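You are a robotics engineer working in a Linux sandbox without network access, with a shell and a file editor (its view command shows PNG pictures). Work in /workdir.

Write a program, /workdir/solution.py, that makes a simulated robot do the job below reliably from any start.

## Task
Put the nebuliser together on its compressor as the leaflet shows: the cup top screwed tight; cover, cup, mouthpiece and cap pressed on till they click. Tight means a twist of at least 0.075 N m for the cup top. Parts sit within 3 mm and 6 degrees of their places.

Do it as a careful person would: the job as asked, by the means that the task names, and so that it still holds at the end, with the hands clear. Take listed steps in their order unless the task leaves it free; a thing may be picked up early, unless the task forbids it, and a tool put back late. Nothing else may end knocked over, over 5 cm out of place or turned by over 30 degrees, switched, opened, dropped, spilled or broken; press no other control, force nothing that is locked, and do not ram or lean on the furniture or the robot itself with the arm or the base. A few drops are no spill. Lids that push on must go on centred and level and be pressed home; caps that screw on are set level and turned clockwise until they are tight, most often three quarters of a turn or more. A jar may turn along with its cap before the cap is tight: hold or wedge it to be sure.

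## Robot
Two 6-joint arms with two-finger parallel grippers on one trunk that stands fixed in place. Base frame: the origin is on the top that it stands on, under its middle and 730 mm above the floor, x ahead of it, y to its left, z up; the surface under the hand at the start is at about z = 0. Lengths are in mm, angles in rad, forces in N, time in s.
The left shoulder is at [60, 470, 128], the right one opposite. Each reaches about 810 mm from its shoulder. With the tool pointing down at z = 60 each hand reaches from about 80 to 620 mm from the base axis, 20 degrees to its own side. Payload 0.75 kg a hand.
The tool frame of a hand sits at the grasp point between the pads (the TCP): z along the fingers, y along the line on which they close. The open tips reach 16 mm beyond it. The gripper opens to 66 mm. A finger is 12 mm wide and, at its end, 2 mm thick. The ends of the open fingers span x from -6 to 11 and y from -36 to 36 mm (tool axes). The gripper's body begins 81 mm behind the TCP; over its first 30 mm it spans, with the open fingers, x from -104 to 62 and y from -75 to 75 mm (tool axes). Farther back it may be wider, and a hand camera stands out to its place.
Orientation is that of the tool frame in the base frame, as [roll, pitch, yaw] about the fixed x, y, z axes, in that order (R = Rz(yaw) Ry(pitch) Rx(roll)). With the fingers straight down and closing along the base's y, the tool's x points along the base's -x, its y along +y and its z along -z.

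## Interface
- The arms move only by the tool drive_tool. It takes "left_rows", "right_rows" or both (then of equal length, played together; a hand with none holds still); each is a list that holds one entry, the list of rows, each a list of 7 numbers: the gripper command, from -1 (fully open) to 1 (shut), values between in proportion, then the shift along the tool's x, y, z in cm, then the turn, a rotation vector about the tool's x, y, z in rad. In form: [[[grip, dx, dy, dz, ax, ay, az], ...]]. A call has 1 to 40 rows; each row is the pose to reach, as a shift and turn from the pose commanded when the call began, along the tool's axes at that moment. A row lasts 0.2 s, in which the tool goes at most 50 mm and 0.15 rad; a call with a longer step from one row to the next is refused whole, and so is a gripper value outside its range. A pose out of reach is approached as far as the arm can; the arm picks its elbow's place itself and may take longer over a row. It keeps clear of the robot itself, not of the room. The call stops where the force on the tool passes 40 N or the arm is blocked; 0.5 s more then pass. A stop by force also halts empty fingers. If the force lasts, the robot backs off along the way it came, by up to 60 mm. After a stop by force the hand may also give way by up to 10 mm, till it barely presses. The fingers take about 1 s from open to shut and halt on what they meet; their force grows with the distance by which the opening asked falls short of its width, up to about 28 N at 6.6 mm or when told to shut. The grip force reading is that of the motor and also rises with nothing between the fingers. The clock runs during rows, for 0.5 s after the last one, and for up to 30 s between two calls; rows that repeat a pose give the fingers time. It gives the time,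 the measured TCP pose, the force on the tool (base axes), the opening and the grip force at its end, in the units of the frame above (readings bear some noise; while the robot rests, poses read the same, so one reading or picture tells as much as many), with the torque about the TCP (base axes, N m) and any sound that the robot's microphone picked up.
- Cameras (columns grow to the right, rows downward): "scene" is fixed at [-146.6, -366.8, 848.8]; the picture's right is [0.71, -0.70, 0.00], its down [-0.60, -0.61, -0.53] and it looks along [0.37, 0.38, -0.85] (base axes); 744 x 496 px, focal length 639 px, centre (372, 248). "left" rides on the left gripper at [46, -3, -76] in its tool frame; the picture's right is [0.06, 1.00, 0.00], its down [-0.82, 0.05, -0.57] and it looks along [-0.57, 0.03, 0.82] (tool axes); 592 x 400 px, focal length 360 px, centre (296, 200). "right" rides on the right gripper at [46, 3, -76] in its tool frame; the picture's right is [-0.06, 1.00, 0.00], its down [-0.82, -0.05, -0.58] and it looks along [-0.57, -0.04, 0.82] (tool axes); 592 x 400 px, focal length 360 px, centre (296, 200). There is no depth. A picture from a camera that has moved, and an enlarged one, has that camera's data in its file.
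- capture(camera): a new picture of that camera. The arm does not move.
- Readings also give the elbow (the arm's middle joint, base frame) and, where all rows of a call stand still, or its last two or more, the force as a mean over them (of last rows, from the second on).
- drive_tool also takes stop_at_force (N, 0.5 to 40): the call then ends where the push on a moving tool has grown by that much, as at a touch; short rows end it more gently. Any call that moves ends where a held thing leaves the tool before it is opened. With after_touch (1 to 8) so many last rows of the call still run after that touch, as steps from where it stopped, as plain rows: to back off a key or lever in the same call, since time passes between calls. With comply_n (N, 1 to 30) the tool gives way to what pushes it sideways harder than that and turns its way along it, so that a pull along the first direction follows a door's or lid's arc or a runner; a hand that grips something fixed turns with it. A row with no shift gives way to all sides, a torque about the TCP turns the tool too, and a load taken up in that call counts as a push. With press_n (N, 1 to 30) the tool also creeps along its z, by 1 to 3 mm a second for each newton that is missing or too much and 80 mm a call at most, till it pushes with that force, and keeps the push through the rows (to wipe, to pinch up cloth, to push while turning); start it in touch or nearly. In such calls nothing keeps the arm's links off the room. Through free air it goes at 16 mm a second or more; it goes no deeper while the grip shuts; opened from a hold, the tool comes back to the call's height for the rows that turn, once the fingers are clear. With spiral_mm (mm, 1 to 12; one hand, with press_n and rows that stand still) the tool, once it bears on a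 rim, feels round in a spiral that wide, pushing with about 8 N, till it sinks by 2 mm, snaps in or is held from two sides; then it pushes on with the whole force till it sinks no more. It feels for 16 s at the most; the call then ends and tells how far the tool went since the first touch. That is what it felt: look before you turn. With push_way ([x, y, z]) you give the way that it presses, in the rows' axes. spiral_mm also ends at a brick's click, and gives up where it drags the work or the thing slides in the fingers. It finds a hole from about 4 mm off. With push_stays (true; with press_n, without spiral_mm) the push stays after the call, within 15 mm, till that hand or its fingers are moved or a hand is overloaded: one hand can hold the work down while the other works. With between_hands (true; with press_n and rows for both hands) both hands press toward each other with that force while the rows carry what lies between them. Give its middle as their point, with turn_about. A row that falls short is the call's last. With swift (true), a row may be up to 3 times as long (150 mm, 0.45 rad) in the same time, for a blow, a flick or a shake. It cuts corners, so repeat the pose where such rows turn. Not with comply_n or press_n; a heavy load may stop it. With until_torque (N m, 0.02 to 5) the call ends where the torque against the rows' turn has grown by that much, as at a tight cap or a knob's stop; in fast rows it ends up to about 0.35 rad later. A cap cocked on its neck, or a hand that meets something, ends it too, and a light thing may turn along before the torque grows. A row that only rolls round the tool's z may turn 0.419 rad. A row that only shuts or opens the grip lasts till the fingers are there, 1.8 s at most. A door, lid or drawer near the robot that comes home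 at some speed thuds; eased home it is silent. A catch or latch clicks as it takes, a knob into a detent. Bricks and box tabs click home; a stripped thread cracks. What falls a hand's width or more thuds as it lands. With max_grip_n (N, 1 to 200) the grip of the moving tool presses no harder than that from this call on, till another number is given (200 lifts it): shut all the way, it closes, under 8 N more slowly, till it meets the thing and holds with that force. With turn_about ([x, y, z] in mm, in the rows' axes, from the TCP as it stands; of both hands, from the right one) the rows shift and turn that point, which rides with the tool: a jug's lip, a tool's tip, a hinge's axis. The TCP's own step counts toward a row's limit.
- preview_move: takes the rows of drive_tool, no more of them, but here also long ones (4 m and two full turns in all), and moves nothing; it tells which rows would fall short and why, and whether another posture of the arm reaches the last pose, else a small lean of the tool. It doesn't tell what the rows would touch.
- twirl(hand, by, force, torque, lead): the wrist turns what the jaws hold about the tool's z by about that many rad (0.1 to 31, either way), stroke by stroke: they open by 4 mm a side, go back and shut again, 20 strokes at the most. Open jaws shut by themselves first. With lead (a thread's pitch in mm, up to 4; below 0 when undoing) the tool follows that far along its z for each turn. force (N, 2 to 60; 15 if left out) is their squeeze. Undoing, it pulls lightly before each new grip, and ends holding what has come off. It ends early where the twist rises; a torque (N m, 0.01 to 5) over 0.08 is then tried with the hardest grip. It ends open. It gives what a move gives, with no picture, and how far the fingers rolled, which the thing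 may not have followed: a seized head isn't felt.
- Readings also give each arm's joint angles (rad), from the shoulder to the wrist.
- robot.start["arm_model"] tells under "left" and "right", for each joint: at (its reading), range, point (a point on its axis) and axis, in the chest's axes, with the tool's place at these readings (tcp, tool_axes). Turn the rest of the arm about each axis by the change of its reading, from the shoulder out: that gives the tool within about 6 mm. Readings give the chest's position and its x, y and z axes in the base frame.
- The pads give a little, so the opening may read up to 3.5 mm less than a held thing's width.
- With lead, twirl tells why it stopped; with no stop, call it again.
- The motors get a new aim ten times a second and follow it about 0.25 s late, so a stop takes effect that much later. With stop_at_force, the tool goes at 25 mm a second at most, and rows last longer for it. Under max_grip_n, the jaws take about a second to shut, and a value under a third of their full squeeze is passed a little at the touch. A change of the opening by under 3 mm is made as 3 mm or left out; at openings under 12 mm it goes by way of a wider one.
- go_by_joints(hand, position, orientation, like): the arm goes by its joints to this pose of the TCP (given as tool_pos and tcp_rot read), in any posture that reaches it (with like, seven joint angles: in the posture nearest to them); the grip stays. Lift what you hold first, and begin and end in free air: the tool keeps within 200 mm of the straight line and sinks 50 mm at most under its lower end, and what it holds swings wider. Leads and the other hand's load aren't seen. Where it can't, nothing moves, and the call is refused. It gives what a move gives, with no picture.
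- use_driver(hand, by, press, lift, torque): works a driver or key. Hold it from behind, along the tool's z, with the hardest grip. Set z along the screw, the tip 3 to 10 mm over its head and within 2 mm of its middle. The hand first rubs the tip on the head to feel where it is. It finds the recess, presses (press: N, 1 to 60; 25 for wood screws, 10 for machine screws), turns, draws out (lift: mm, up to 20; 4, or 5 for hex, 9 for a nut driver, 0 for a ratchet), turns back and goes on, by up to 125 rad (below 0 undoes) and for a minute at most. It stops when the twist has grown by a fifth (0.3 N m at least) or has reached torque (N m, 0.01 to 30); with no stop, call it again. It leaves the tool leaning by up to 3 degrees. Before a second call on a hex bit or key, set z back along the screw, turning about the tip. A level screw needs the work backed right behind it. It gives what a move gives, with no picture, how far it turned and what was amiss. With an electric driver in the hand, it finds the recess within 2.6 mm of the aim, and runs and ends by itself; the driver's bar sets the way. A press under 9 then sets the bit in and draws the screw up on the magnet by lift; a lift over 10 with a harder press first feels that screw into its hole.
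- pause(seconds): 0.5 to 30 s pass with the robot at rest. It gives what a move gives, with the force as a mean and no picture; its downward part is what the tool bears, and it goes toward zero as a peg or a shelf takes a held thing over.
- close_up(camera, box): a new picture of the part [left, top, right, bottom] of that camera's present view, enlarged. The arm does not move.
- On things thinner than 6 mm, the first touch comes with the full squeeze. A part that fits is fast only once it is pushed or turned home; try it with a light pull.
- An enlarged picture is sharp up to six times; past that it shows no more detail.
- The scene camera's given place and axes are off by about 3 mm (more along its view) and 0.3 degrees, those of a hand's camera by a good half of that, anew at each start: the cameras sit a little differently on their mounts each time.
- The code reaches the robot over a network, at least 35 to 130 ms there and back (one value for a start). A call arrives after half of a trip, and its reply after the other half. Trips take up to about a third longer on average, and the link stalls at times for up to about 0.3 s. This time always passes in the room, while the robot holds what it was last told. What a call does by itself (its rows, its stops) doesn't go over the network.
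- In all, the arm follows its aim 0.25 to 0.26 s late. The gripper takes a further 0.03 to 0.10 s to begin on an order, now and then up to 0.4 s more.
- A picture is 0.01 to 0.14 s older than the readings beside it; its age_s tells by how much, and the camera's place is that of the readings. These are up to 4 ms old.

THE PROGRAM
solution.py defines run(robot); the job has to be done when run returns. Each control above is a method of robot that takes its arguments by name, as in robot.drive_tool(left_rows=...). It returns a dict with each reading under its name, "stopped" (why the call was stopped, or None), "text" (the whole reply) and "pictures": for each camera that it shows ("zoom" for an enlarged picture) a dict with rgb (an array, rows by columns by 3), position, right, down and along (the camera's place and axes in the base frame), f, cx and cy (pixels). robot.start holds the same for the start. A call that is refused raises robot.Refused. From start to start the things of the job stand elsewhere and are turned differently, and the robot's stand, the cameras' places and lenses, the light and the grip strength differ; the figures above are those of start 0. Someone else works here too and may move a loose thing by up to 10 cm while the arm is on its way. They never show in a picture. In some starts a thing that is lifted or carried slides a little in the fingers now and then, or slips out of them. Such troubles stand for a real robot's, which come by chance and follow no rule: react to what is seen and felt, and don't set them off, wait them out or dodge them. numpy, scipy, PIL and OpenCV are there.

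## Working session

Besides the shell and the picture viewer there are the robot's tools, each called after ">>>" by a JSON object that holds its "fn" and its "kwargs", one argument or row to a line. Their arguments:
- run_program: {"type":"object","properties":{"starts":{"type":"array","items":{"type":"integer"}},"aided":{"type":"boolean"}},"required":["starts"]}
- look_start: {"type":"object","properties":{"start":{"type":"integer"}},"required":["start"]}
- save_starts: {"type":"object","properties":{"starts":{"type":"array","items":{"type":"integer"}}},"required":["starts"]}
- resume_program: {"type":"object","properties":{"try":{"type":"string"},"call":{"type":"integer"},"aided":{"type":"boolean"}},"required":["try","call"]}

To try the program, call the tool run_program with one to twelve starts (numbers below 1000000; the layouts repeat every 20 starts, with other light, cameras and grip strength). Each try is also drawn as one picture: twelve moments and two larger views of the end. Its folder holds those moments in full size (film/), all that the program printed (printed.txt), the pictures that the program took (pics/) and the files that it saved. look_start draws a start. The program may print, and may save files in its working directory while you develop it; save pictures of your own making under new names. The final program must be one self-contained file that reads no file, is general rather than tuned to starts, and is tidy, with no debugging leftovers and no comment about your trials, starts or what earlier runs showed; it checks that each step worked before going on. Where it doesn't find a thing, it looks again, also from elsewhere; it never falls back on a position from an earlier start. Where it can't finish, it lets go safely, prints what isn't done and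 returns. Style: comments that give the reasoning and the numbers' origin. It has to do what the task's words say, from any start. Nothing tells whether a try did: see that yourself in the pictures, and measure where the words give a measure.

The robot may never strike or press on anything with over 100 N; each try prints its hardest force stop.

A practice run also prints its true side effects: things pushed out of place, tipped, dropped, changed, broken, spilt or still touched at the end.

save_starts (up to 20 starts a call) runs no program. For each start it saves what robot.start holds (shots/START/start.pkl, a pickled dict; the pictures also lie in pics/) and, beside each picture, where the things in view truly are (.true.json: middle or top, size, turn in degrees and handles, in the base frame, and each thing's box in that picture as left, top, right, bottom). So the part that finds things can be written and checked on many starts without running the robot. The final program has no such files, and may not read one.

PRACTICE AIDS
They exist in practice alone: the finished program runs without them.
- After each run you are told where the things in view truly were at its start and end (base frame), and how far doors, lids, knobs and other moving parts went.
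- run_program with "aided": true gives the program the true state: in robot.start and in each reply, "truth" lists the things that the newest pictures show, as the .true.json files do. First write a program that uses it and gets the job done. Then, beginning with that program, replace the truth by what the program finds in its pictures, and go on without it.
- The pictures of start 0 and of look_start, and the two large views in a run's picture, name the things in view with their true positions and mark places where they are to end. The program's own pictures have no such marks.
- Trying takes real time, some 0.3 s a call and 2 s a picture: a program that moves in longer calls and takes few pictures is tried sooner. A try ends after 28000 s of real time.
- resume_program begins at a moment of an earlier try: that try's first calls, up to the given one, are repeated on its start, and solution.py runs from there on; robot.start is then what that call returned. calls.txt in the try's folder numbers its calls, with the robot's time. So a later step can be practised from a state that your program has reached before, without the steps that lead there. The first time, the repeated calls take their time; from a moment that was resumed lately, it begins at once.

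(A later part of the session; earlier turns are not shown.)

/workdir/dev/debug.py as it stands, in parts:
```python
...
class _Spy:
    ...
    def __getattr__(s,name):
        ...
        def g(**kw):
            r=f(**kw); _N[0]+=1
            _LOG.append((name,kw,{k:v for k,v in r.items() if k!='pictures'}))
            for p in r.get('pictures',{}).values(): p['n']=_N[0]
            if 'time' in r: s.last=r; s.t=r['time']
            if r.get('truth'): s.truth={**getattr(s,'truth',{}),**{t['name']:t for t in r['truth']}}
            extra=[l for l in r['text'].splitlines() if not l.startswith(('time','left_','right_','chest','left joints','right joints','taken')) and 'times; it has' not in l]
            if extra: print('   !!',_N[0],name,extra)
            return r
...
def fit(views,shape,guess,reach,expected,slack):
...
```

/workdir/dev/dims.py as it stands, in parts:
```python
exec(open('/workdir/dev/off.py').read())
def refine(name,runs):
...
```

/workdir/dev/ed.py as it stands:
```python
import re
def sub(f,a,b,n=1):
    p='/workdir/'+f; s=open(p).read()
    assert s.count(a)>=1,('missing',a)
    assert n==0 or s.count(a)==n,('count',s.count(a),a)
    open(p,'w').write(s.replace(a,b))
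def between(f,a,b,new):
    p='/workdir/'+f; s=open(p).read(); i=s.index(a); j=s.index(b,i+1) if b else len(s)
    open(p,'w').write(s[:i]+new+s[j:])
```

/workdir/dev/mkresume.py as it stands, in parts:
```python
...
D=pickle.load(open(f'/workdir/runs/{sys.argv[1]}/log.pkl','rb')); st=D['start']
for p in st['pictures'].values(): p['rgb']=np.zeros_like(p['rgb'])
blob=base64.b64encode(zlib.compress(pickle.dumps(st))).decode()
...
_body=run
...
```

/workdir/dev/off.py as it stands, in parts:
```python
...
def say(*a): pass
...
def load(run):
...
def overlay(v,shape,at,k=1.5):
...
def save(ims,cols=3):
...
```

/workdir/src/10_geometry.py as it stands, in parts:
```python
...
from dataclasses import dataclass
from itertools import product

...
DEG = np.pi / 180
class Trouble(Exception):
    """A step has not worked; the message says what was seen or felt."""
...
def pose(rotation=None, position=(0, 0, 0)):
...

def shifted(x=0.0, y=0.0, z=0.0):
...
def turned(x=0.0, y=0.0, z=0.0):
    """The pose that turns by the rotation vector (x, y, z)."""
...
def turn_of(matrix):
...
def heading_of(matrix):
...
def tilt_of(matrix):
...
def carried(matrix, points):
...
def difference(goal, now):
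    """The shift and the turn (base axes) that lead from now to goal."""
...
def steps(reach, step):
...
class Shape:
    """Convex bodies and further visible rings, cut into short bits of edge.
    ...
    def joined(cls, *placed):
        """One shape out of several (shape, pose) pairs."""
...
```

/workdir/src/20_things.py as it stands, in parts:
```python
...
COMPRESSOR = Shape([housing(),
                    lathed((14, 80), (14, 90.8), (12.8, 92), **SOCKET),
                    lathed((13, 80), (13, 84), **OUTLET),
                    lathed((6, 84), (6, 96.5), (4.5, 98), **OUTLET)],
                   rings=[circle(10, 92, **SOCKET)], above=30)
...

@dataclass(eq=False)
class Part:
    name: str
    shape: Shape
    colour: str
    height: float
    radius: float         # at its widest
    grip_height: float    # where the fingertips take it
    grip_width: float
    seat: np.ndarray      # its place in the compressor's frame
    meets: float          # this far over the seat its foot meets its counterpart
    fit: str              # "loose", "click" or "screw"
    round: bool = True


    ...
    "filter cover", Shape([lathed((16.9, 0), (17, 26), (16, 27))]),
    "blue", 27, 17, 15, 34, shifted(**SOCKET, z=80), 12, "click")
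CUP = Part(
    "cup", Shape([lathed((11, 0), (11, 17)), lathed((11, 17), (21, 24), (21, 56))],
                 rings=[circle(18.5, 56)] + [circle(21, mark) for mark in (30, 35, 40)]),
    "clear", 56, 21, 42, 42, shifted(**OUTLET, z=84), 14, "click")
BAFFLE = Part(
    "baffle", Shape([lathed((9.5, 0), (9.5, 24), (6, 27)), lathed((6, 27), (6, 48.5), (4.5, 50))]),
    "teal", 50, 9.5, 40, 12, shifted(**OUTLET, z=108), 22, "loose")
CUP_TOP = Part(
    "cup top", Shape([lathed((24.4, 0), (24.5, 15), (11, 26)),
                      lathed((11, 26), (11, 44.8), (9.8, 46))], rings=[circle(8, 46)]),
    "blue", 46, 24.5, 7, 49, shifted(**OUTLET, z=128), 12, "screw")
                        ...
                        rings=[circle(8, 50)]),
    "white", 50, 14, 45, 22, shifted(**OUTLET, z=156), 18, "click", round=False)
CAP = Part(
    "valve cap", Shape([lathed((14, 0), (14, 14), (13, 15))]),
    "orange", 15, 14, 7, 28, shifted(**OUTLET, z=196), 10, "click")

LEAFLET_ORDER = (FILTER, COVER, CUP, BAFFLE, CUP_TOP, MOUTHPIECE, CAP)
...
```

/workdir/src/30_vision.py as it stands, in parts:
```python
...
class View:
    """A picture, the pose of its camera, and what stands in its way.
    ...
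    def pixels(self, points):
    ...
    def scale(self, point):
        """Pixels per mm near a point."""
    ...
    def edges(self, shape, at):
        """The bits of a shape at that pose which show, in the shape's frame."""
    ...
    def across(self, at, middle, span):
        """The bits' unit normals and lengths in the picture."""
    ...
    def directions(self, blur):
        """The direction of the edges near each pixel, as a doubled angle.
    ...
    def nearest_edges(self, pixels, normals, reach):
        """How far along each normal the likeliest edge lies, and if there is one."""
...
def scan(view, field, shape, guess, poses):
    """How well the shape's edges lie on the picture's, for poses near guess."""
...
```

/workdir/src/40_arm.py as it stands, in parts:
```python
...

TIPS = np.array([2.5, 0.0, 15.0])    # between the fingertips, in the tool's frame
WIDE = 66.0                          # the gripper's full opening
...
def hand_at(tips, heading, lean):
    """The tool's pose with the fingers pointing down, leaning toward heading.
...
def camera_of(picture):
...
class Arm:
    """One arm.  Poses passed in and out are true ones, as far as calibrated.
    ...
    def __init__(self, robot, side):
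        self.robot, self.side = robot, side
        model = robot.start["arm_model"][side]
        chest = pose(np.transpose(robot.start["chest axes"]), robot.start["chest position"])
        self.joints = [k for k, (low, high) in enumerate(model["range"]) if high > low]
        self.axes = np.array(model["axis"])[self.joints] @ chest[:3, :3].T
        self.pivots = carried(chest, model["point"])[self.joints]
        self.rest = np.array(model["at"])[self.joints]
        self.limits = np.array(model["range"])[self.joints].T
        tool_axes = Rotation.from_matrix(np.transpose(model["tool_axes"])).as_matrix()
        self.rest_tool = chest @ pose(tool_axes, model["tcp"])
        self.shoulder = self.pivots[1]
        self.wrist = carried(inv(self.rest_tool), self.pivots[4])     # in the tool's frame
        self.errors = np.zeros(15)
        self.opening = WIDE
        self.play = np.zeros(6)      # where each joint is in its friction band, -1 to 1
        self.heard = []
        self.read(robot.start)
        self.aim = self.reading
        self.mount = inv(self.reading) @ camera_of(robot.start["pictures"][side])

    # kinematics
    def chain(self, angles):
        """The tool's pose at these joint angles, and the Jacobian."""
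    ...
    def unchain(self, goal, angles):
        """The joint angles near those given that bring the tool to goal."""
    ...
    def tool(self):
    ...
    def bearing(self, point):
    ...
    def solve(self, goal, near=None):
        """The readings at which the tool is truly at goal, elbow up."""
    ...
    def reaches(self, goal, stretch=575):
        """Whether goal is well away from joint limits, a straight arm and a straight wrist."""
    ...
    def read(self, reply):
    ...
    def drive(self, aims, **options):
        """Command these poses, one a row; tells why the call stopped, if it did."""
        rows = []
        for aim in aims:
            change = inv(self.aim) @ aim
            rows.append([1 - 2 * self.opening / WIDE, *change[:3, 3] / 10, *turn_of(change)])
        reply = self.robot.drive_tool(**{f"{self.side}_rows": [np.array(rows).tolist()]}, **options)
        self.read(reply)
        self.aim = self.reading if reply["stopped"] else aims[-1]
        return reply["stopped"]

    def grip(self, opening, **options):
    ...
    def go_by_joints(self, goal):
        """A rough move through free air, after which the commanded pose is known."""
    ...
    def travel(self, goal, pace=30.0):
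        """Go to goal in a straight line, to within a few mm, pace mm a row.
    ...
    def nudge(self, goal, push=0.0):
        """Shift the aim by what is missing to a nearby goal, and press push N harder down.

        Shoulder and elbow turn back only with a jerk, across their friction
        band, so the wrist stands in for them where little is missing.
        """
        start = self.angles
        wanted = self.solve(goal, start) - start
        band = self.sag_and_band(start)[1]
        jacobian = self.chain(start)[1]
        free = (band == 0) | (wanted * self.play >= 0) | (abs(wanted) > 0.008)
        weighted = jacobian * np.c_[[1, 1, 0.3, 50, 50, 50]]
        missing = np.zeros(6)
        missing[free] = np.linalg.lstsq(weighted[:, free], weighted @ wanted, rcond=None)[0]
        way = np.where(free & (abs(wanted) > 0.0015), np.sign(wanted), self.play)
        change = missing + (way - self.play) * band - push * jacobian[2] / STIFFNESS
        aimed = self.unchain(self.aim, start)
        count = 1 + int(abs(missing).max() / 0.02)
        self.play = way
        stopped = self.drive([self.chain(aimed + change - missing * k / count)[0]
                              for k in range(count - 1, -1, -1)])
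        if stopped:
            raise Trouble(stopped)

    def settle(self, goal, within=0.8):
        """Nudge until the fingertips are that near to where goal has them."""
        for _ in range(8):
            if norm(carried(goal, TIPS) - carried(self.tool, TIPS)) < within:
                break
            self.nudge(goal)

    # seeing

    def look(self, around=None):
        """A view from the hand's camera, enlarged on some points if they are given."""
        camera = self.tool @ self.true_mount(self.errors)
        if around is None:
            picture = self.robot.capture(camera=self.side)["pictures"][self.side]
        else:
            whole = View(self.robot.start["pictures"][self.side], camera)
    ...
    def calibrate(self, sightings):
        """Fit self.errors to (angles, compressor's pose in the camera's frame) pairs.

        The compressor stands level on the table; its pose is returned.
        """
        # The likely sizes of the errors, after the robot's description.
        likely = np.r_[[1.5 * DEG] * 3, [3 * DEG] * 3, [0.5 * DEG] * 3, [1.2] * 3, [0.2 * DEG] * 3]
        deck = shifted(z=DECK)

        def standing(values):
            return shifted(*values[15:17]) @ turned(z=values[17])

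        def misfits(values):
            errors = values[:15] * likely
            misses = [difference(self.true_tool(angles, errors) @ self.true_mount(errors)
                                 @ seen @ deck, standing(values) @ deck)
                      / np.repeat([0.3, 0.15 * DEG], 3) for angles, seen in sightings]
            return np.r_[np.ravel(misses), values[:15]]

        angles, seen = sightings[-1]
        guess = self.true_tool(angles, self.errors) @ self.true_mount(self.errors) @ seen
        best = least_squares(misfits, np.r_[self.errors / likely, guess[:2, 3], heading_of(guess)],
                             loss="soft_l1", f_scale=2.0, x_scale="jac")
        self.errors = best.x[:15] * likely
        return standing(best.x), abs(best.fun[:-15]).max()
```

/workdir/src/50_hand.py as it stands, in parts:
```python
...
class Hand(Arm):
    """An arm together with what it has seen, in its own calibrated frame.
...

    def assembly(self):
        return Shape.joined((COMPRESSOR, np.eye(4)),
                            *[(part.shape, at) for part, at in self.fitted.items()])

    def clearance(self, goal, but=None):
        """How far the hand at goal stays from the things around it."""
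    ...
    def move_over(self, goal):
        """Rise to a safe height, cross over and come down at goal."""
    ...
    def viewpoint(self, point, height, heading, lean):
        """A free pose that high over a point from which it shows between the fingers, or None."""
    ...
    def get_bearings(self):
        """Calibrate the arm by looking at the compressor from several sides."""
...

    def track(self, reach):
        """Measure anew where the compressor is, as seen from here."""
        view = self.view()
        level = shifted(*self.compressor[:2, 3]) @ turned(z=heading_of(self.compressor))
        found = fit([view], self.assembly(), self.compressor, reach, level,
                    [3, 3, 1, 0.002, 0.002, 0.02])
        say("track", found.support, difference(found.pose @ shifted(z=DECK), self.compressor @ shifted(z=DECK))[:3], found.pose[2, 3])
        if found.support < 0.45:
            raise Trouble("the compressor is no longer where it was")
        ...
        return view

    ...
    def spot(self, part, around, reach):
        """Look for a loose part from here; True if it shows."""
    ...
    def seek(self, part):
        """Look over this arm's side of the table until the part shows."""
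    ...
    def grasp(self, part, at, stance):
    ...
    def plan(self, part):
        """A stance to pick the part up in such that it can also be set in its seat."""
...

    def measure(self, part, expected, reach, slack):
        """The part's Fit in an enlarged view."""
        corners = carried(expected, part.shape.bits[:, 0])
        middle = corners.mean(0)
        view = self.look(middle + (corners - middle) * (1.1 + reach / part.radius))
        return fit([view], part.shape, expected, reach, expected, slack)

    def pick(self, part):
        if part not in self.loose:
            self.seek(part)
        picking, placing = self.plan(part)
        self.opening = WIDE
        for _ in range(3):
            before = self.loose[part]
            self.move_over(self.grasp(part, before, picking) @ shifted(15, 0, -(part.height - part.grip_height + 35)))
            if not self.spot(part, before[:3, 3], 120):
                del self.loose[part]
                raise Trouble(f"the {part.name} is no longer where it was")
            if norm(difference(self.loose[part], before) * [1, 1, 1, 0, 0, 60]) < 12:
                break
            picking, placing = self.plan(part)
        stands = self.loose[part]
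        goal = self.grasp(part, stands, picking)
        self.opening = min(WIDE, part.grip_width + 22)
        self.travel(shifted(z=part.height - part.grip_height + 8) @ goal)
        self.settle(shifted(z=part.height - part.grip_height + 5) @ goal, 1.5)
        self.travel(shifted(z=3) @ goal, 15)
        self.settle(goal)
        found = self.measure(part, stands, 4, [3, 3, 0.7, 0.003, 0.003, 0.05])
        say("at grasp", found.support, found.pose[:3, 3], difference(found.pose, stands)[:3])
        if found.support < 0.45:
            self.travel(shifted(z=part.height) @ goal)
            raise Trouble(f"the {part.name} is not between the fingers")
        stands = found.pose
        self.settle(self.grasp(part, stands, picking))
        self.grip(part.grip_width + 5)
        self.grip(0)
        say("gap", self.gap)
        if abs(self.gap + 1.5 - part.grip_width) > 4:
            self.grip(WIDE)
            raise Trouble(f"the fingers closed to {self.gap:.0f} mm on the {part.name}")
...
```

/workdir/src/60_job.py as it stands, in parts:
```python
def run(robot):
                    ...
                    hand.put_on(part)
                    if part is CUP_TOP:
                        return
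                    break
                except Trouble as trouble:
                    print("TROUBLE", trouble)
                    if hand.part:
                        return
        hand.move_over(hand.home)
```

```bash
cd /workdir
cat > dev/x_push.py <<'E'
def run(robot):
    fitted={p:p.seat for p in LEAFLET_ORDER[:3]}
    H=Hand(robot,'left',fitted); H.read(robot.last); H.go_by_joints(shifted(0,40,80)@H.reading); H.go_by_joints(H.home); H.get_bearings()
    at=H.compressor@fitted[CUP]
    for name,z,lean,o1,o2 in(('side48',48,12,60,0),('side30',30,12,60,0),('rim',57,12,37.5,37.5),('inside',48,12,15,66),('rim',59,40,37.5,37.5),('inside',50,40,15,66),('side42',42,40,60,0)):
        h=H.bearing(at[:3,3]); fw=np.array([np.cos(h),np.sin(h),0])*((56-z)*np.tan(lean*DEG) if name=='inside' else 4.5*np.cos(lean*DEG) if name=='rim' else 0)
        g=hand_at(carried(at,(0,0,z))+fw,h,lean*DEG)
        H.opening=o1; H.move_over(shifted(z=80-z)@g); H.travel(shifted(z=7)@g,10); H.nudge(shifted(z=4)@g); H.nudge(shifted(z=2)@g); H.nudge(g)
        H.grip(o2); out=[]; aims=[]; z0=H.tool[2,3]; gap=H.gap
        for k in range(8):
            aims.append(H.aim)
            try: H.nudge(H.tool,push=4.5)
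            except Trouble as e: out.append('STOP'); aims=[H.aim]; break
            out.append('%.1f/%.0f'%(H.tool[2,3]-z0,H.force[2]))
            if H.tool[2,3]-z0<-9: break
        say(name,lean,gap,H.gap,robot.last['left_finger_force'],*out)
        H.drive(aims[::-1]); H.grip(o1); H.travel(shifted(z=80-z)@g,10)
E
python3 dev/mkresume.py 012_start0 dev/x_push.py
```

```text
(no output)
```

>>> {"fn": "resume_program", "kwargs": {
  "try": "012_start0",
  "call": 228,
  "aided": true
}}

```text
start 0: the program ran to its end; ended at 432 s after 127 calls; force stops 4, the hardest at 51 N; side effects: none; picture: runs/018_start0/film.png
truly, at the start (base frame, mm): nebuliser compressor middle [207.0, -10.0, 49.0], turned -5.0 degrees; air filter middle [243.0, 144.0, 15.0], turned -87.0 degrees; baffle middle [338.0, 235.0, 29.0], turned -87.0 degrees; filter cover middle [242.0, 228.0, 18.0], turned -87.0 degrees; nebuliser cup middle [340.0, 155.0, 32.0], turned -87.0 degrees; cup top middle [297.0, -217.0, 27.0], turned -110.0 degrees; mouthpiece middle [231.0, -282.0, 29.0], turned -110.0 degrees; valve cap middle [201.0, -174.0, 12.0], turned -105.0 degrees; nebuliser leaflet middle [518.0, -62.0, 133.0], turned -89.0 degrees; filter tray middle [292.0, 188.0, 7.0], turned -87.0 degrees; mouthpiece tray middle [238.0, -238.0, 7.0], turned -110.0 degrees
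truly, at the end (base frame, mm): nebuliser compressor middle [207.0, -9.0, 49.0], turned -4.0 degrees; baffle middle [338.0, 235.0, 29.0], turned -87.0 degrees; filter cover middle [163.0, 0.0, 94.0], turned -111.0 degrees; nebuliser cup middle [247.0, -12.0, 112.0], turned -96.0 degrees; cup top middle [297.0, -217.0, 27.0], turned -110.0 degrees; mouthpiece middle [231.0, -282.0, 29.0], turned -110.0 degrees; valve cap middle [201.0, -174.0, 12.0], turned -105.0 degrees; mouthpiece tray middle [238.0, -238.0, 7.0], turned -110.0 degrees; filter tray middle [293.0, 189.0, 7.0], turned -87.0 degrees; nebuliser leaflet middle [518.0, -62.0, 133.0], turned -89.0 degrees
.9 37.9 0.1 -0.1/8 -0.1/12 -0.2/16 -0.2/21 -0.2/26 -0.0/33 STOP
   !! 93 drive_tool ['stops so far: 4, the hardest at 51 N']
   !! 94 drive_tool ['stops so far: 4, the hardest at 51 N']
   !! 95 drive_tool ['stops so far: 4, the hardest at 51 N']
   !! 96 drive_tool ['stops so far: 4, the hardest at 51 N']
   !! 97 drive_tool ['stops so far: 4, the hardest at 51 N']
   !! 98 drive_tool ['stops so far: 4, the hardest at 51 N']
   !! 99 drive_tool ['stops so far: 4, the hardest at 51 N']
   !! 100 drive_tool ['stops so far: 4, the hardest at 51 N']
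   !! 101 drive_tool ['stops so far: 4, the hardest at 51 N']
   !! 102 drive_tool ['stops so far: 4, the hardest at 51 N']
   !! 103 drive_tool ['stops so far: 4, the hardest at 51 N']
   !! 104 drive_tool ['stops so far: 4, the hardest at 51 N']
   !! 105 drive_tool ['stops so far: 4, the hardest at 51 N']
   !! 106 drive_tool ['stops so far: 4, the hardest at 51 N']
   !! 107 drive_tool ['stops so far: 4, the hardest at 51 N']
   !! 108 drive_tool ['stops so far: 4, the hardest at 51 N']
   !! 109 drive_tool ['stops so far: 4, the hardest at 51 N']
[109] inside 40 18.7 19.2 0.0 0.1/9 0.0/13 0.3/17 0.4/23 0.6/28 0.6/33 0.5/2 0.6/5
   !! 110 drive_tool ['stops so far: 4, the hardest at 51 N']
   !! 111 drive_tool ['stops so far: 4, the hardest at 51 N']
   !! 112 drive_tool ['stops so far: 4, the hardest at 51 N']
   !! 113 drive_tool ['stops so far: 4, the hardest at 51 N']
   !! 114 drive_tool ['stops so far: 4, the hardest at 51 N']
   !! 115 drive_tool ['stops so far: 4, the hardest at 51 N']
   !! 116 drive_tool ['stops so far: 4, the hardest at 51 N']
   !! 117 drive_tool ['stops so far: 4, the hardest at 51 N']
   !! 118 drive_tool ['stops so far: 4, the hardest at 51 N']
   !! 119 drive_tool ['stops so far: 4, the hardest at 51 N']
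   !! 120 drive_tool ['stops so far: 4, the hardest at 51 N']
   !! 121 drive_tool ['stops so far: 4, the hardest at 51 N']
   !! 122 drive_tool ['stops so far: 4, the hardest at 51 N']
   !! 123 drive_tool ['stops so far: 4, the hardest at 51 N']
   !! 124 drive_tool ['stops so far: 4, the hardest at 51 N', 'stopped in row 1 (left hand): the held thing left the tool; the commanded pose is now the measured one']
[124] side42 40 40.8 0.0 22.6 0.1/-1 0.2/4 0.6/9 1.2/12 -0.6/17 STOP
   !! 125 drive_tool ['stops so far: 4, the hardest at 51 N']
   !! 126 drive_tool ['stops so far: 4, the hardest at 51 N']
   !! 127 drive_tool ['stops so far: 4, the hardest at 51 N']
cpu 8 wall 141
```

```bash
cd /workdir && sed -i "s/'right joints','taken'/'right joints','taken','stops so far'/" dev/debug.py; sed "s/'stops so far[^']*',* *//" runs/018_start0/printed.txt | grep -v "\[\]" | tail -n +7 | cut -c1-260; python3 dev/lag.py 018_start0 left 20 125 | awk '{print $1,$2,$17,$18,$19,$20,$21,$22,$23,$24,$25}' | sed -n '80,104p'
```

```text
[17] errors [-0.   -0.8   0.41  3.66 -0.78 -0.53  0.39 -0.1  -0.02] [ 0.07 -0.64 -3.37] [199.47 -16.07   0.  ] -6.23
[29] side48 12 40.8 41.3 27.6 0.0/8 -0.0/17 -0.2/13 -0.2/20 -2.5/24 -10.5/24
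   !! 45 drive_tool ['stopped in row 1 (left hand): the force on the tool passed its limit at 40 N (the readings are from after the stop); the commanded pose is now the measured one']
[45] side30 12 40.8 40.8 28.0 0.0/10 0.0/15 0.1/21 -0.1/18 -4.3/22 -4.3/29 STOP
   !! 61 drive_tool ['stopped in row 1 (left hand): the force on the tool passed its limit at 44 N (the readings are from after the stop); the commanded pose is now the measured one']
[61] rim 12 37.9 37.9 0.0 -0.1/11 -0.0/10 -0.0/13 0.1/20 0.1/26 0.0/33 STOP
   !! 76 drive_tool ['stopped in row 1 (left hand): the force on the tool passed its limit at 40 N (the readings are from after the stop); the commanded pose is now the measured one']
[76] inside 12 22.1 22.1 0.0 -0.0/14 0.1/10 0.1/17 0.1/24 0.2/32 STOP
   !! 92 drive_tool ['stopped in row 1 (left hand): the force on the tool passed its limit at 51 N (the readings are from after the stop); the commanded pose is now the measured one']
[92] rim 40 37.9 37.9 0.1 -0.1/8 -0.1/12 -0.2/16 -0.2/21 -0.2/26 -0.0/33 STOP
[109] inside 40 18.7 19.2 0.0 0.1/9 0.0/13 0.3/17 0.4/23 0.6/28 0.6/33 0.5/2 0.6/5
   !! 124 drive_tool ['stopped in row 1 (left hand): the held thing left the tool; the commanded pose is now the measured one']
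[124] side42 40 40.8 0.0 22.6 0.1/-1 0.2/4 0.6/9 1.2/12 -0.6/17 STOP
cpu 8 wall 141
99 1 1.5 | lag 0.0 7.3 2.3 3.3 9.4 -5.5
100 1 -5.9 | lag 0.8 7.0 3.5 0.9 7.3 -2.2
101 3 -5.8 | lag 1.3 8.5 2.4 -7.5 12.8 3.6
102 1 2.1 | lag 0.6 15.2 16.9 -2.9 16.8 1.5
103 1 8.4 | lag 0.1 24.0 25.9 5.2 28.9 -6.9
104 1 -8.1 | lag 3.1 32.4 38.4 -0.9 33.1 1.2
105 1 -3.2 | lag 3.7 41.2 47.7 -1.6 45.0 4.4
106 1 -0.4 | lag 4.0 50.6 56.1 -1.4 58.0 4.8
107 1 1.7 | lag 4.8 59.6 66.4 2.0 64.4 3.2
108 1 -0.5 | lag 5.1 67.9 74.8 3.0 79.4 3.6
109 1 -6.2 | lag 6.5 76.0 86.5 -1.3 86.5 9.8
110 8 18.2 | lag 2.8 51.4 39.2 8.5 67.5 -8.5
111 3 -10.2 | lag 1.9 52.1 41.0 8.0 71.9 1.7
112 6 3.9 | lag 4.3 58.6 27.6 6.4 80.8 3.0
113 6 -6.6 | lag 6.2 60.0 41.7 -2.0 82.6 9.6
114 17 0.0 | lag 5.0 79.7 48.9 -4.4 76.4 9.6
115 5 26.0 | lag 5.6 69.1 70.3 9.1 73.0 -6.7
116 2 -26.2 | lag 6.0 41.0 77.0 6.3 61.1 3.1
117 1 15.5 | lag 7.1 40.6 71.9 7.7 66.0 -2.6
118 3 -9.5 | lag 8.0 40.6 71.0 3.5 71.3 6.9
119 1 5.0 | lag 7.4 49.2 80.5 9.3 83.2 2.0
120 1 0.3 | lag 8.9 58.9 89.3 9.5 92.5 1.6
121 1 -0.0 | lag 10.8 71.7 94.4 9.3 103.3 1.7
122 1 -1.3 | lag 12.4 81.2 109.6 11.0 96.4 3.0
123 1 -4.3 | lag 13.5 90.2 116.1 5.8 100.3 7.3
```

```bash
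cd /workdir && python3 - <<'E'
import pickle
L=pickle.load(open('runs/018_start0/log.pkl','rb'))['log']
for n in (107,108): print(n,L[n-1][2]['time'],L[n-1][2]['left_force'],L[n-1][2]['left_tool_pos'],L[n-1][2]['stopped'])
print(L[107][2]['text']); print([k for k in L[107][2]])
for n in (60,61,62,91,92,106,109): print(n,L[n-1][2]['time'],L[n-1][2]['left_force'],L[n-1][2]['left_tool_pos'])
E
```

```text
107 401.8 [10.3, -20.7, 32.9] [244.5, -13.3, 146.3] None
108 403.1 [0.2, -0.8, 1.9] [244.6, -13.4, 146.2] None
time: 403.1
left_tool_pos: [244.6, -13.4, 146.2]
left_tcp_rot: [3.085, 0.663, 1.874]
left_force: [0.2, -0.8, 1.9]
left_wrist_torque: [0.0, -0.25, 0.07]
left_finger_gap: 19.2
left_finger_force: 0.1
left_joint angles: [1.215, 0.187, 0.0, 1.752, -0.047, 0.538, -0.002]
left_elbow: [100.0, 363.0, 412.1]
right_tool_pos: [228.9, -338.2, 257.7]
right_tcp_rot: [3.134, -0.005, -1.541]
right_force: [-0.7, 0.1, 0.1]
right_wrist_torque: [0.01, 0.02, 0.0]
right_finger_gap: 66.0
right_finger_force: 0.0
right_joint angles: [0.663, -0.468, 0.0, 1.922, -0.002, 1.696, -0.937]
right_elbow: [-4.2, -520.0, 423.0]
left joints allow a turn about the tool's z of: [2.967, -2.967]
chest position: [0.1, -0.0, 128.2]
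chest axes: [[1.0, 0.0, 0.0], [0.0, 1.0, 0.0], [0.0, 0.0, 1.0]]
stops so far: 4, the hardest at 51 N
['stopped', 'text', 'time', 'left_tool_pos', 'left_tcp_rot', 'left_force', 'left_wrist_torque', 'left_finger_gap', 'left_finger_force', 'left_joint angles', 'left_elbow', 'right_tool_pos', 'right_tcp_rot', 'right_force', 'right_wrist_torque', 'right_finger_gap', 'right_finger_force', 'right_joint angles', 'right_elbow', "left joints allow a turn about the tool's z of", 'chest position', 'chest axes', 'stops so far', 'truth']
60 337.1 [4.1, -7.2, 32.8] [250.0, -18.2, 155.2]
61 338.2 [-2.1, 6.7, -3.6] [249.9, -18.2, 155.1]
62 339.0 [-2.0, 6.8, -3.2] [249.9, -18.2, 155.1]
91 380.1 [8.3, -19.5, 33.0] [243.2, -12.1, 154.8]
92 381.2 [-0.5, 1.2, -0.7] [243.1, -11.1, 155.2]
106 401.1 [8.3, -19.6, 27.9] [244.2, -14.2, 146.3]
109 403.9 [2.2, -4.0, 5.4] [244.6, -13.1, 146.3]
```

```bash
cd /workdir && cat > dev/tips.py <<'E'
exec(open('/workdir/dev/off.py').read())
V=[]
for st in range(20):
    class R: start=pickle.load(open(f'/workdir/shots/{st}/start.pkl','rb'))
    for side in('left','right'):
        A=Arm(R,side); v=View(R.start['pictures'][side],A.mount); v.picture=R.start['pictures'][side]; V.append(v)
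def blade(p):
    return np.array([(p[0],0,16),(p[1],0,16),(p[0],2,16),(p[2],2,16),(p[3],1.65,-4),(p[4],1.65,-4),(p[5],10,-4),(p[3],10,-4)])+(0,33+p[6],0)
def shape(p):
    s=Shape([blade(p),blade(p)*(1,-1,1)],above=-3); s.CREASE=-2; return s
p=np.array([-2.3,7.3,7.3,-9.7,11.7,11.7,0]); T=[np.eye(4)]*len(V)
for it in range(4):
    sh=shape(p); rows=[]; sup=[]
    for k,v in enumerate(V):
        r=fit([v],sh,T[k],5,np.eye(4),[2,2,2,1e-4,1e-4,1e-4]); T[k]=r.pose; sup.append(r.support)
        mid,span=v.edges(sh,T[k]); pts=carried(T[k],mid); px=v.pixels(pts); nr,L=v.across(T[k],mid,span); off,ok=v.nearest_edges(px,nr,5)
        rows.append((px+nr*off[:,None])[ok])
    def res(x):
        b=blade(x[:7]); out=[]
        for k,v in enumerate(V):
            d=[]
            for s in(1,-1):
                q=v.pixels(b*(1,s,1)+x[7+3*k:10+3*k]); e=ConvexHull(q).equations; d.append((rows[k]@e[:,:2].T+e[:,2]).max(1))
            out.append(np.min(d,0)/.5)
        return np.r_[np.concatenate(out),x[7:]/1.5,(x[:7]-p)/3]
    s=least_squares(res,np.r_[p,np.ravel([t[:3,3] for t in T])],loss='soft_l1',max_nfev=12); p=s.x[:7]; S=s.x[7:].reshape(-1,3)
    print(p,np.median(abs(s.fun))*.5,S.mean(0),S.std(0),np.min(sup),np.mean(sup))
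print(S[[0,1,16,17]])
save([overlay(V[k],shape(p),T[k],1.5)[60:330] for k in(0,1,16,17)],2)
E
python3 dev/tips.py
```

```text
[-1.34  8.66  8.45 -7.91 11.7  12.64 -0.32] 0.15111133441362767 [-0.02 -0.19 -0.01] [1.6  1.22 1.59] 0.5581965190797273 0.9437561666483145
[-1.31  8.7   8.5  -7.86 11.7  12.69 -0.28] 0.13952069713183857 [-0.06 -0.15 -0.07] [1.66 1.21 1.56] 0.7179910626191428 0.9669157123637138
[-1.31  8.7   8.5  -7.85 11.7  12.7  -0.28] 0.13869692826568425 [-0.06 -0.15 -0.07] [1.66 1.21 1.56] 0.7179048503834033 0.9664758877307541
[-1.31  8.7   8.5  -7.85 11.7  12.7  -0.28] 0.1370650875005026 [-0.06 -0.15 -0.07] [1.66 1.21 1.56] 0.7179011255641566 0.9664755767933372
[[-1.35  1.52  1.68]
 [ 0.4  -0.35  0.29]
 [-1.35 -0.07  3.05]
 [ 0.39 -1.59 -1.95]]
```

View /workdir/pics/m.png

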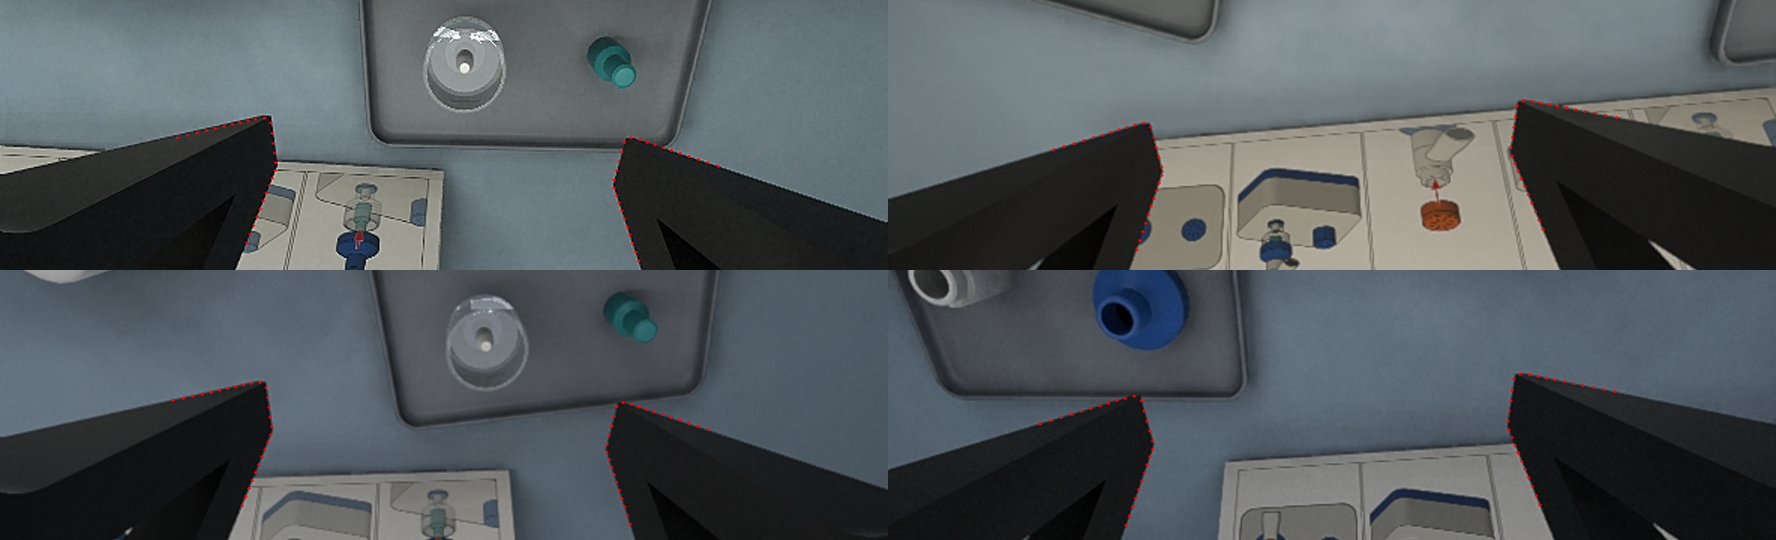

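```bash
cd /workdir && python3 - <<'E'
import sys; sys.path.insert(0,'/workdir/dev')
from ed import *
sub('src/20_things.py','''@dataclass(eq=False)
class Part:''','''# The last 20 mm of that finger, more exactly, with the gripper wide open.
BLADE = np.array([(x, y, 16) for x in (-1.8, 8.1) for y in (32.7, 34.7)]
                 + [(x, y, -4) for x in (-8.3, 12.2) for y in (34.4, 42.7)])
FINGERTIPS = Shape([BLADE, BLADE * (1, -1, 1)], above=-3)


@dataclass(eq=False)
class Part:''')
sub('src/20_things.py','''    round: bool = True
''','''    press_gap: float = 0.0    # opened so far, the fingertips can bear on its top
    round: bool = True
''')
sub('src/20_things.py','z=80), 12, "click")','z=80), 12, "click", 14)')
sub('src/20_things.py','z=84), 14, "click")','z=84), 14, "click", 37.5)')
sub('src/20_things.py','z=108), 22, "loose")','z=109), 21, "loose")')
sub('src/20_things.py','18, "click", round=False)','18, "click", 16, round=False)')
sub('src/20_things.py','z=196), 10, "click")','z=196), 10, "click", 13)')
sub('src/40_arm.py','TIPS = np.array([2.5, 0.0, 15.0])','TIPS = np.array([3.0, 0.0, 15.0])')
sub('src/40_arm.py','''        self.mount = inv(self.reading) @ camera_of(robot.start["pictures"][side])
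''','''        # Where the fingertips show tells how the camera truly sits on its mount.
        picture = robot.start["pictures"][side]
        self.mount = inv(self.reading) @ camera_of(picture)
        tips = fit([View(picture, self.mount)], FINGERTIPS, np.eye(4), 5, np.eye(4),
                   [2, 2, 2, 1e-4, 1e-4, 1e-4])
        if tips.support > 0.45:
            self.mount = inv(tips.pose) @ self.mount
''')
sub('src/40_arm.py','[1.2] * 3, [0.2 * DEG] * 3]','[0.5] * 3, [0.2 * DEG] * 3]')
sub('src/40_arm.py','''        self.aim = self.reading if reply["stopped"] else aims[-1]
        return reply["stopped"]
''','''        stopped = reply["stopped"]
        # An overload after the last row is not reported, but the push is gone.
        if not stopped and self.reading[2, 3] - aims[-1][2, 3] > 25 and self.force[2] < 8:
            stopped = "the hand gave way under an overload"
        self.aim = self.reading if stopped else aims[-1]
        return stopped
''')
sub('src/40_arm.py','''        stopped = self.drive([self.chain(aimed + change - missing * k / count)[0]
                              for k in range(count - 1, -1, -1)])
        if stopped:
            raise Trouble(stopped)
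''','''        return self.drive([self.chain(aimed + change - missing * k / count)[0]
                           for k in range(count - 1, -1, -1)])
''')
between('src/40_arm.py','    def settle(','    # seeing','''    def settle(self, goal):
        """Come down to goal, with the fingertips to within about a millimetre.

        Only part of what is missing is made good each time, to average out jitter.
        """
        if carried(self.tool, TIPS)[2] - carried(goal, TIPS)[2] > 8:
            self.travel(shifted(z=5) @ goal, 12)
        for _ in range(6):
            missing = carried(goal, TIPS) - carried(self.tool, TIPS)
            if norm(missing[:2]) < 1 and abs(missing[2]) < 1:
                break
            self.nudge(shifted(*-0.3 * missing) @ goal)

''')
between('src/50_hand.py','    def measure(','','''    def measure(self, part, expected, reach, slack):
        """The part's Fit in an enlarged view."""
        corners = carried(expected, part.shape.bits[:, 0])
        middle = corners.mean(0)
        view = self.look(middle + (corners - middle) * (1.1 + reach / part.radius))
        view.screens.append((self.assembly(but=part), self.compressor))
        near = np.array([shifted(*shift) @ expected
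                         for shift in product(steps(reach, reach / 6), repeat=3)])
        merit = scan(view, view.directions(reach / 6 * view.scale(middle)), part.shape, expected, near)
        strayed = norm((inv(expected) @ near)[:, :3, 3] / slack[:3], axis=1)
        return fit([view], part.shape, near[(merit - 0.01 * strayed).argmax()], 1.5, expected, slack)

    def approach(self, part):
        """Bring the open fingers round the part; returns the stance for setting it in."""
        self.opening = WIDE
        if part not in self.loose:
            self.seek(part)
        above = part.height - part.grip_height
        for _ in range(4):       # it may be moved while the hand is on its way
            picking, placing = self.plan(part)
            before = self.loose.pop(part)
            self.move_over(self.grasp(part, before, picking) @ shifted(15, 0, -above - 35))
            if not self.spot(part, before[:3, 3], 120):
                break
            stands = self.loose[part]
            if norm(difference(stands, before) * [1, 1, 1, 0, 0, 60]) > 12:
                continue
            goal = self.grasp(part, stands, picking)
            self.opening = min(WIDE, part.grip_width + 22)
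            self.travel(shifted(z=above + 8) @ goal)
            self.settle(goal)
            found = self.measure(part, stands, 3, [2, 2, 0.7, 0.003, 0.003, 0.05])
            say("at grasp", found.support, difference(found.pose, stands)[:3])
            if found.support > 0.5:
                self.loose[part] = found.pose
                self.settle(self.grasp(part, found.pose, picking))
                return picking, placing
            self.opening = WIDE
        raise Trouble(f"the {part.name} is no longer where it was")

    def pick(self, part):
        picking, placing = self.approach(part)
        self.grip(part.grip_width + 5)
        self.grip(0)
        say("gap", self.gap)
        stands = self.loose.pop(part)
        if abs(self.gap + 1.5 - part.grip_width) > 3:
            self.grip(WIDE)
            raise Trouble(f"the fingers closed to {self.gap:.0f} mm on the {part.name}")
        if part.round:           # its frame is chosen so that the hand ends up as planned
            turn = heading_of(self.compressor @ part.seat) - placing.heading + picking.heading
            stands = stands @ turned(z=turn - heading_of(stands))
        self.part, self.hold = part, inv(self.tool) @ stands
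        self.travel(shifted(z=25) @ self.tool, 8)      # slowly: some parts stand on pegs

    def check_hold(self):
        """Measure how the part sits in the fingers now."""
        part = self.part
        if self.gap < part.grip_width - 8:
            raise Trouble(f"the {part.name} has slipped out of the fingers")
        found = self.measure(part, self.tool @ self.hold, 5, [1, 1, 0.7, 0.02, 0.02, 0.02])
        d = difference(found.pose, self.tool @ self.hold)
        say("hold", found.support, d[:3], d[3:] / DEG, "grip point", carried(inv(self.tool) @ found.pose, (0, 0, part.grip_height)), self.gap)
        if found.support > 0.5:
            self.hold = inv(self.tool) @ found.pose

    # putting together

    def offset(self, seat):
        """Where the held part's foot is, in its seat's frame."""
        return (inv(seat) @ self.tool @ self.hold)[:3, 3]

    def holding_at(self, seat, height):
        return seat @ shifted(z=height) @ inv(self.hold)

    def step_down(self, seat, by):
        """Lower the held part a little, centring it on the way; returns how far it sank."""
        x, y, height = self.offset(seat)
        stopped = self.nudge(self.holding_at(seat @ shifted(0.4 * x, 0.4 * y), height - by))
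        if stopped:
            raise Trouble(stopped)
        say("   step", self.offset(seat), tilt_of(inv(seat) @ self.tool @ self.hold) / DEG, self.force)
        return height - self.offset(seat)[2]

    def line_up(self):
        """Bring the held part just over its counterpart; returns its seat."""
        part = self.part
        self.move_over(self.holding_at(self.compressor @ part.seat, part.meets + 22))
        self.track(4)
        self.nudge(self.holding_at(self.compressor @ part.seat, part.meets + 14))
        self.check_hold()
        self.nudge(self.holding_at(self.compressor @ part.seat, part.meets + 9))
        return self.compressor @ part.seat

    def lower(self, seat):
        """Go down in small steps until the part rests; returns its height over the seat."""
        stalls = 0
        while stalls < 3 and self.offset(seat)[2] > -2:
            stalls = stalls + 1 if self.step_down(seat, 2) < 0.7 else 0
        return self.offset(seat)[2]

    def press(self, limit, travel):
        """Push harder and harder, up to limit N or for travel mm; True at a click."""
        start, aims = self.tool, []
        while not self.heard and self.force[2] < limit and len(aims) < 14:
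            aims.append(self.aim)
            if self.nudge(self.tool, push=3.0):
                return bool(self.heard)      # the stop has taken the push off
            say("   press", difference(self.tool, start)[:3], self.force)
            if start[2, 3] - self.tool[2, 3] > travel:
                break
        if aims:
            self.drive(aims[::-1])
        return bool(self.heard)

    def let_go(self):
        part, self.part, self.hold = self.part, None, None
        self.nudge(self.tool, push=-5.0)
        self.grip(part.grip_width + 12)
        self.travel(shifted(z=part.height - part.grip_height + 15) @ self.tool, 12)
        self.opening = WIDE

    def place(self):
        """Set the held part onto its counterpart and let go; True if it clicked."""
        part = self.part
        for _ in range(5):
            seat = self.line_up()
            self.heard.clear()
            height = self.lower(seat)
            say("lowered", height)
            if height < part.meets - 4:
                break
        else:
            raise Trouble(f"the {part.name} does not go onto its seat")
        # The fingers slide on a part from about 20 N on.
        clicked = part.fit == "click" and self.press(20, max(height, 0) + 2.5)
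        say("end", self.offset(seat), clicked)
        self.fitted[part] = part.seat @ shifted(z=height * (part.fit == "screw"))
        self.let_go()
        return clicked

    def inspect(self, part):
        """Look at a part on the compressor; returns its pose in its seat's frame."""
        middle = carried(self.compressor @ part.seat, (0, 0, part.height / 2))
        for aside in (0, -35, 35):
            goal = self.viewpoint(middle, 45, self.bearing(middle) + aside * DEG, 20 * DEG)
            if goal is None:
                continue
            self.opening = WIDE
            self.move_over(goal)
            self.track(4, but=part)
            found = self.measure(part, self.compressor @ self.fitted[part], 4,
                                 [0.7, 0.7, 3, 0.02, 0.02, 0.1])
            off = inv(self.compressor @ part.seat) @ found.pose
            say("inspect", part.name, found.support, off[:3, 3], turn_of(off) / DEG)
            if found.support > 0.5:
                return off
        del self.fitted[part]
        raise Trouble(f"the {part.name} is not to be seen on its seat")

    def press_home(self, part):
        """Push on the part's top with both fingertips; True at a click."""
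        top = carried(self.compressor @ part.seat, (0, 0, part.height + 1))
        heading = self.bearing(top)
        for lean in np.arange(5, 50, 4) * DEG:
            # Leaning fingertips touch with their edge, 5 mm from their middle.
            goal = hand_at(top, heading, lean) @ shifted(-4.5, 0, -1)
            if self.reaches(shifted(z=25) @ goal):
                break
        self.opening = part.press_gap
        self.move_over(shifted(z=20) @ goal)
        self.heard.clear()
        self.settle(shifted(z=2) @ goal)
        for _ in range(3):
            self.nudge(shifted(z=-1) @ goal)
        clicked = self.press(34, 6)
        self.travel(shifted(z=20) @ goal, 12)
        return clicked

    def strokes(self, part):
        """The most upright poses in which the hand can go far round the part, clockwise."""
        at = self.compressor @ self.fitted[part]
        headings = self.bearing(at[:3, 3]) - steps(150, 10) * DEG
        for lean in np.arange(0, 40, 5) * DEG:
            poses = [self.grasp(part, at, (heading, lean)) @ shifted(x=2) for heading in headings]
            runs = groupby(poses, lambda goal: self.reaches(goal, 590) and self.clearance(goal, part) > 8)
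            longest = max((list(run) for free, run in runs if free), key=len, default=[])
            if len(longest) > 8:
                return longest[0], (len(longest) - 1) * 10 * DEG
        raise Trouble(f"there is no room to turn the {part.name}")

    def twist(self, axis, turns, **options):
        """Turn the hand clockwise about an upright axis, to each of turns in one row."""
        angles, aims = self.angles, []
        extra = self.unchain(self.aim, angles) - angles
        for turn in turns:
            angles = self.solve(axis @ turned(z=-turn) @ inv(axis) @ self.tool, angles)
            aims.append(self.chain(angles + extra)[0])
        return any(self.drive(aims[first:first + 25], **options) for first in range(0, len(aims), 25))

    def screw(self, part):
        """Turn the part clockwise, stroke by stroke; True once it withstands a twist."""
        for _ in range(12):
            first, stroke = self.strokes(part)
            axis = self.compressor @ part.seat
            self.opening = WIDE
            self.travel(shifted(z=14) @ first)
            self.settle(first)
            self.grip(part.grip_width + 5)
            # So light a grip slips at about 0.3 N m, which spares the thread.
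            self.grip(0, max_grip_n=15)
            self.nudge(self.tool, push=3.0)
            tight = False
            if self.twist(axis, np.arange(0.08, stroke, 0.08), until_torque=0.12):
                before = self.tool
                self.twist(axis, [0.025] * 4)
                say("twist", difference(self.tool, before)[5], self.torque)
                tight = abs(difference(self.tool, before)[5]) < 0.01
            say("stroke", stroke, self.gap, carried(inv(axis) @ self.tool, TIPS), self.force)
            self.grip(WIDE, max_grip_n=200)
            self.fitted[part] = part.seat @ shifted(z=0 if tight else 2)
            if tight:
                return True
        return False

    def put_on(self, part):
        """Do one step of the leaflet, or what is left of it."""
        fast = part.fit == "loose"
        if part not in self.fitted:
            if self.part is None:
                self.pick(part)
            fast |= self.place()
        off = self.inspect(part)
        if not fast:
            if part.fit == "screw":
                at = self.compressor @ self.fitted[part]
                self.move_over(shifted(z=20) @ self.grasp(part, at, (self.bearing(at[:3, 3]), 25 * DEG)))
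                fast = self.screw(part)
                self.travel(shifted(z=20) @ self.grasp(part, at, (self.bearing(at[:3, 3]), 25 * DEG)))
            else:
                fast = self.press_home(part)
            off = self.inspect(part)
        if not fast:
            raise Trouble(f"the {part.name} is on its seat but not fast")
        print("DONE", part.name)


''')
sub('src/10_geometry.py','from itertools import product','from itertools import groupby, product')
sub('src/50_hand.py','''    def assembly(self):
        return Shape.joined((COMPRESSOR, np.eye(4)),
                            *[(part.shape, at) for part, at in self.fitted.items()])
''','''    def assembly(self, but=None):
        return Shape.joined((COMPRESSOR, np.eye(4)),
                            *[(part.shape, at) for part, at in self.fitted.items() if part is not but])
''')
sub('src/50_hand.py','''    def track(self, reach):
        """Measure anew where the compressor is, as seen from here."""
        view = self.view()
''','''    def track(self, reach, but=None):
        """Measure anew where the compressor is, by all on it but one part."""
        view = self.view()
        if but:
            view.screens.append((but.shape, self.compressor @ self.fitted[but]))
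''')
sub('src/50_hand.py','found = fit([view], self.assembly(), self.compressor, reach, level,','found = fit([view], self.assembly(but), self.compressor, reach, level,')
sub('src/60_job.py','''                    if part is CUP_TOP:
                        return
''','')
sub('src/60_job.py','''                    if hand.part:
                        return
''','''                    if hand.part and hand.gap < hand.part.grip_width - 8:
                        hand.part = hand.hold = None
            else:
                return
''')
E
./build.sh dev/debug.py; python3 - <<'E'
exec(open('/workdir/dev/off.py').read())
o=[]
for st in range(20):
    class R: start=pickle.load(open(f'/workdir/shots/{st}/start.pkl','rb'))
    for side in('left','right'):
        A=Arm(R,side); m=inv(A.reading)@camera_of(R.start['pictures'][side]); t=fit([View(R.start['pictures'][side],m)],FINGERTIPS,np.eye(4),5,np.eye(4),[2,2,2,1e-4,1e-4,1e-4]); o.append([*t.pose[:3,3],t.support])
o=np.array(o); print(o[[0,1,16,17]],o[:,3])
E
```

```text
[[-0.81  1.51  2.02  0.64]
 [ 0.89 -0.36  0.25  0.9 ]
 [-0.87 -0.07  3.02  0.95]
 [ 0.85 -1.58 -1.95  0.96]] [0.64 0.9  0.89 0.69 0.97 0.95 0.87 0.92 0.91 0.91 0.91 0.94 0.88 0.85 0.89 0.88 0.95 0.96 0.89 0.91 0.89 0.83 0.79 0.88 0.91 0.95 0.88 0.89 0.93 0.95 0.92 0.95 0.91 0.79 0.96 0.96 0.89 0.87 0.65
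 0.72]
```

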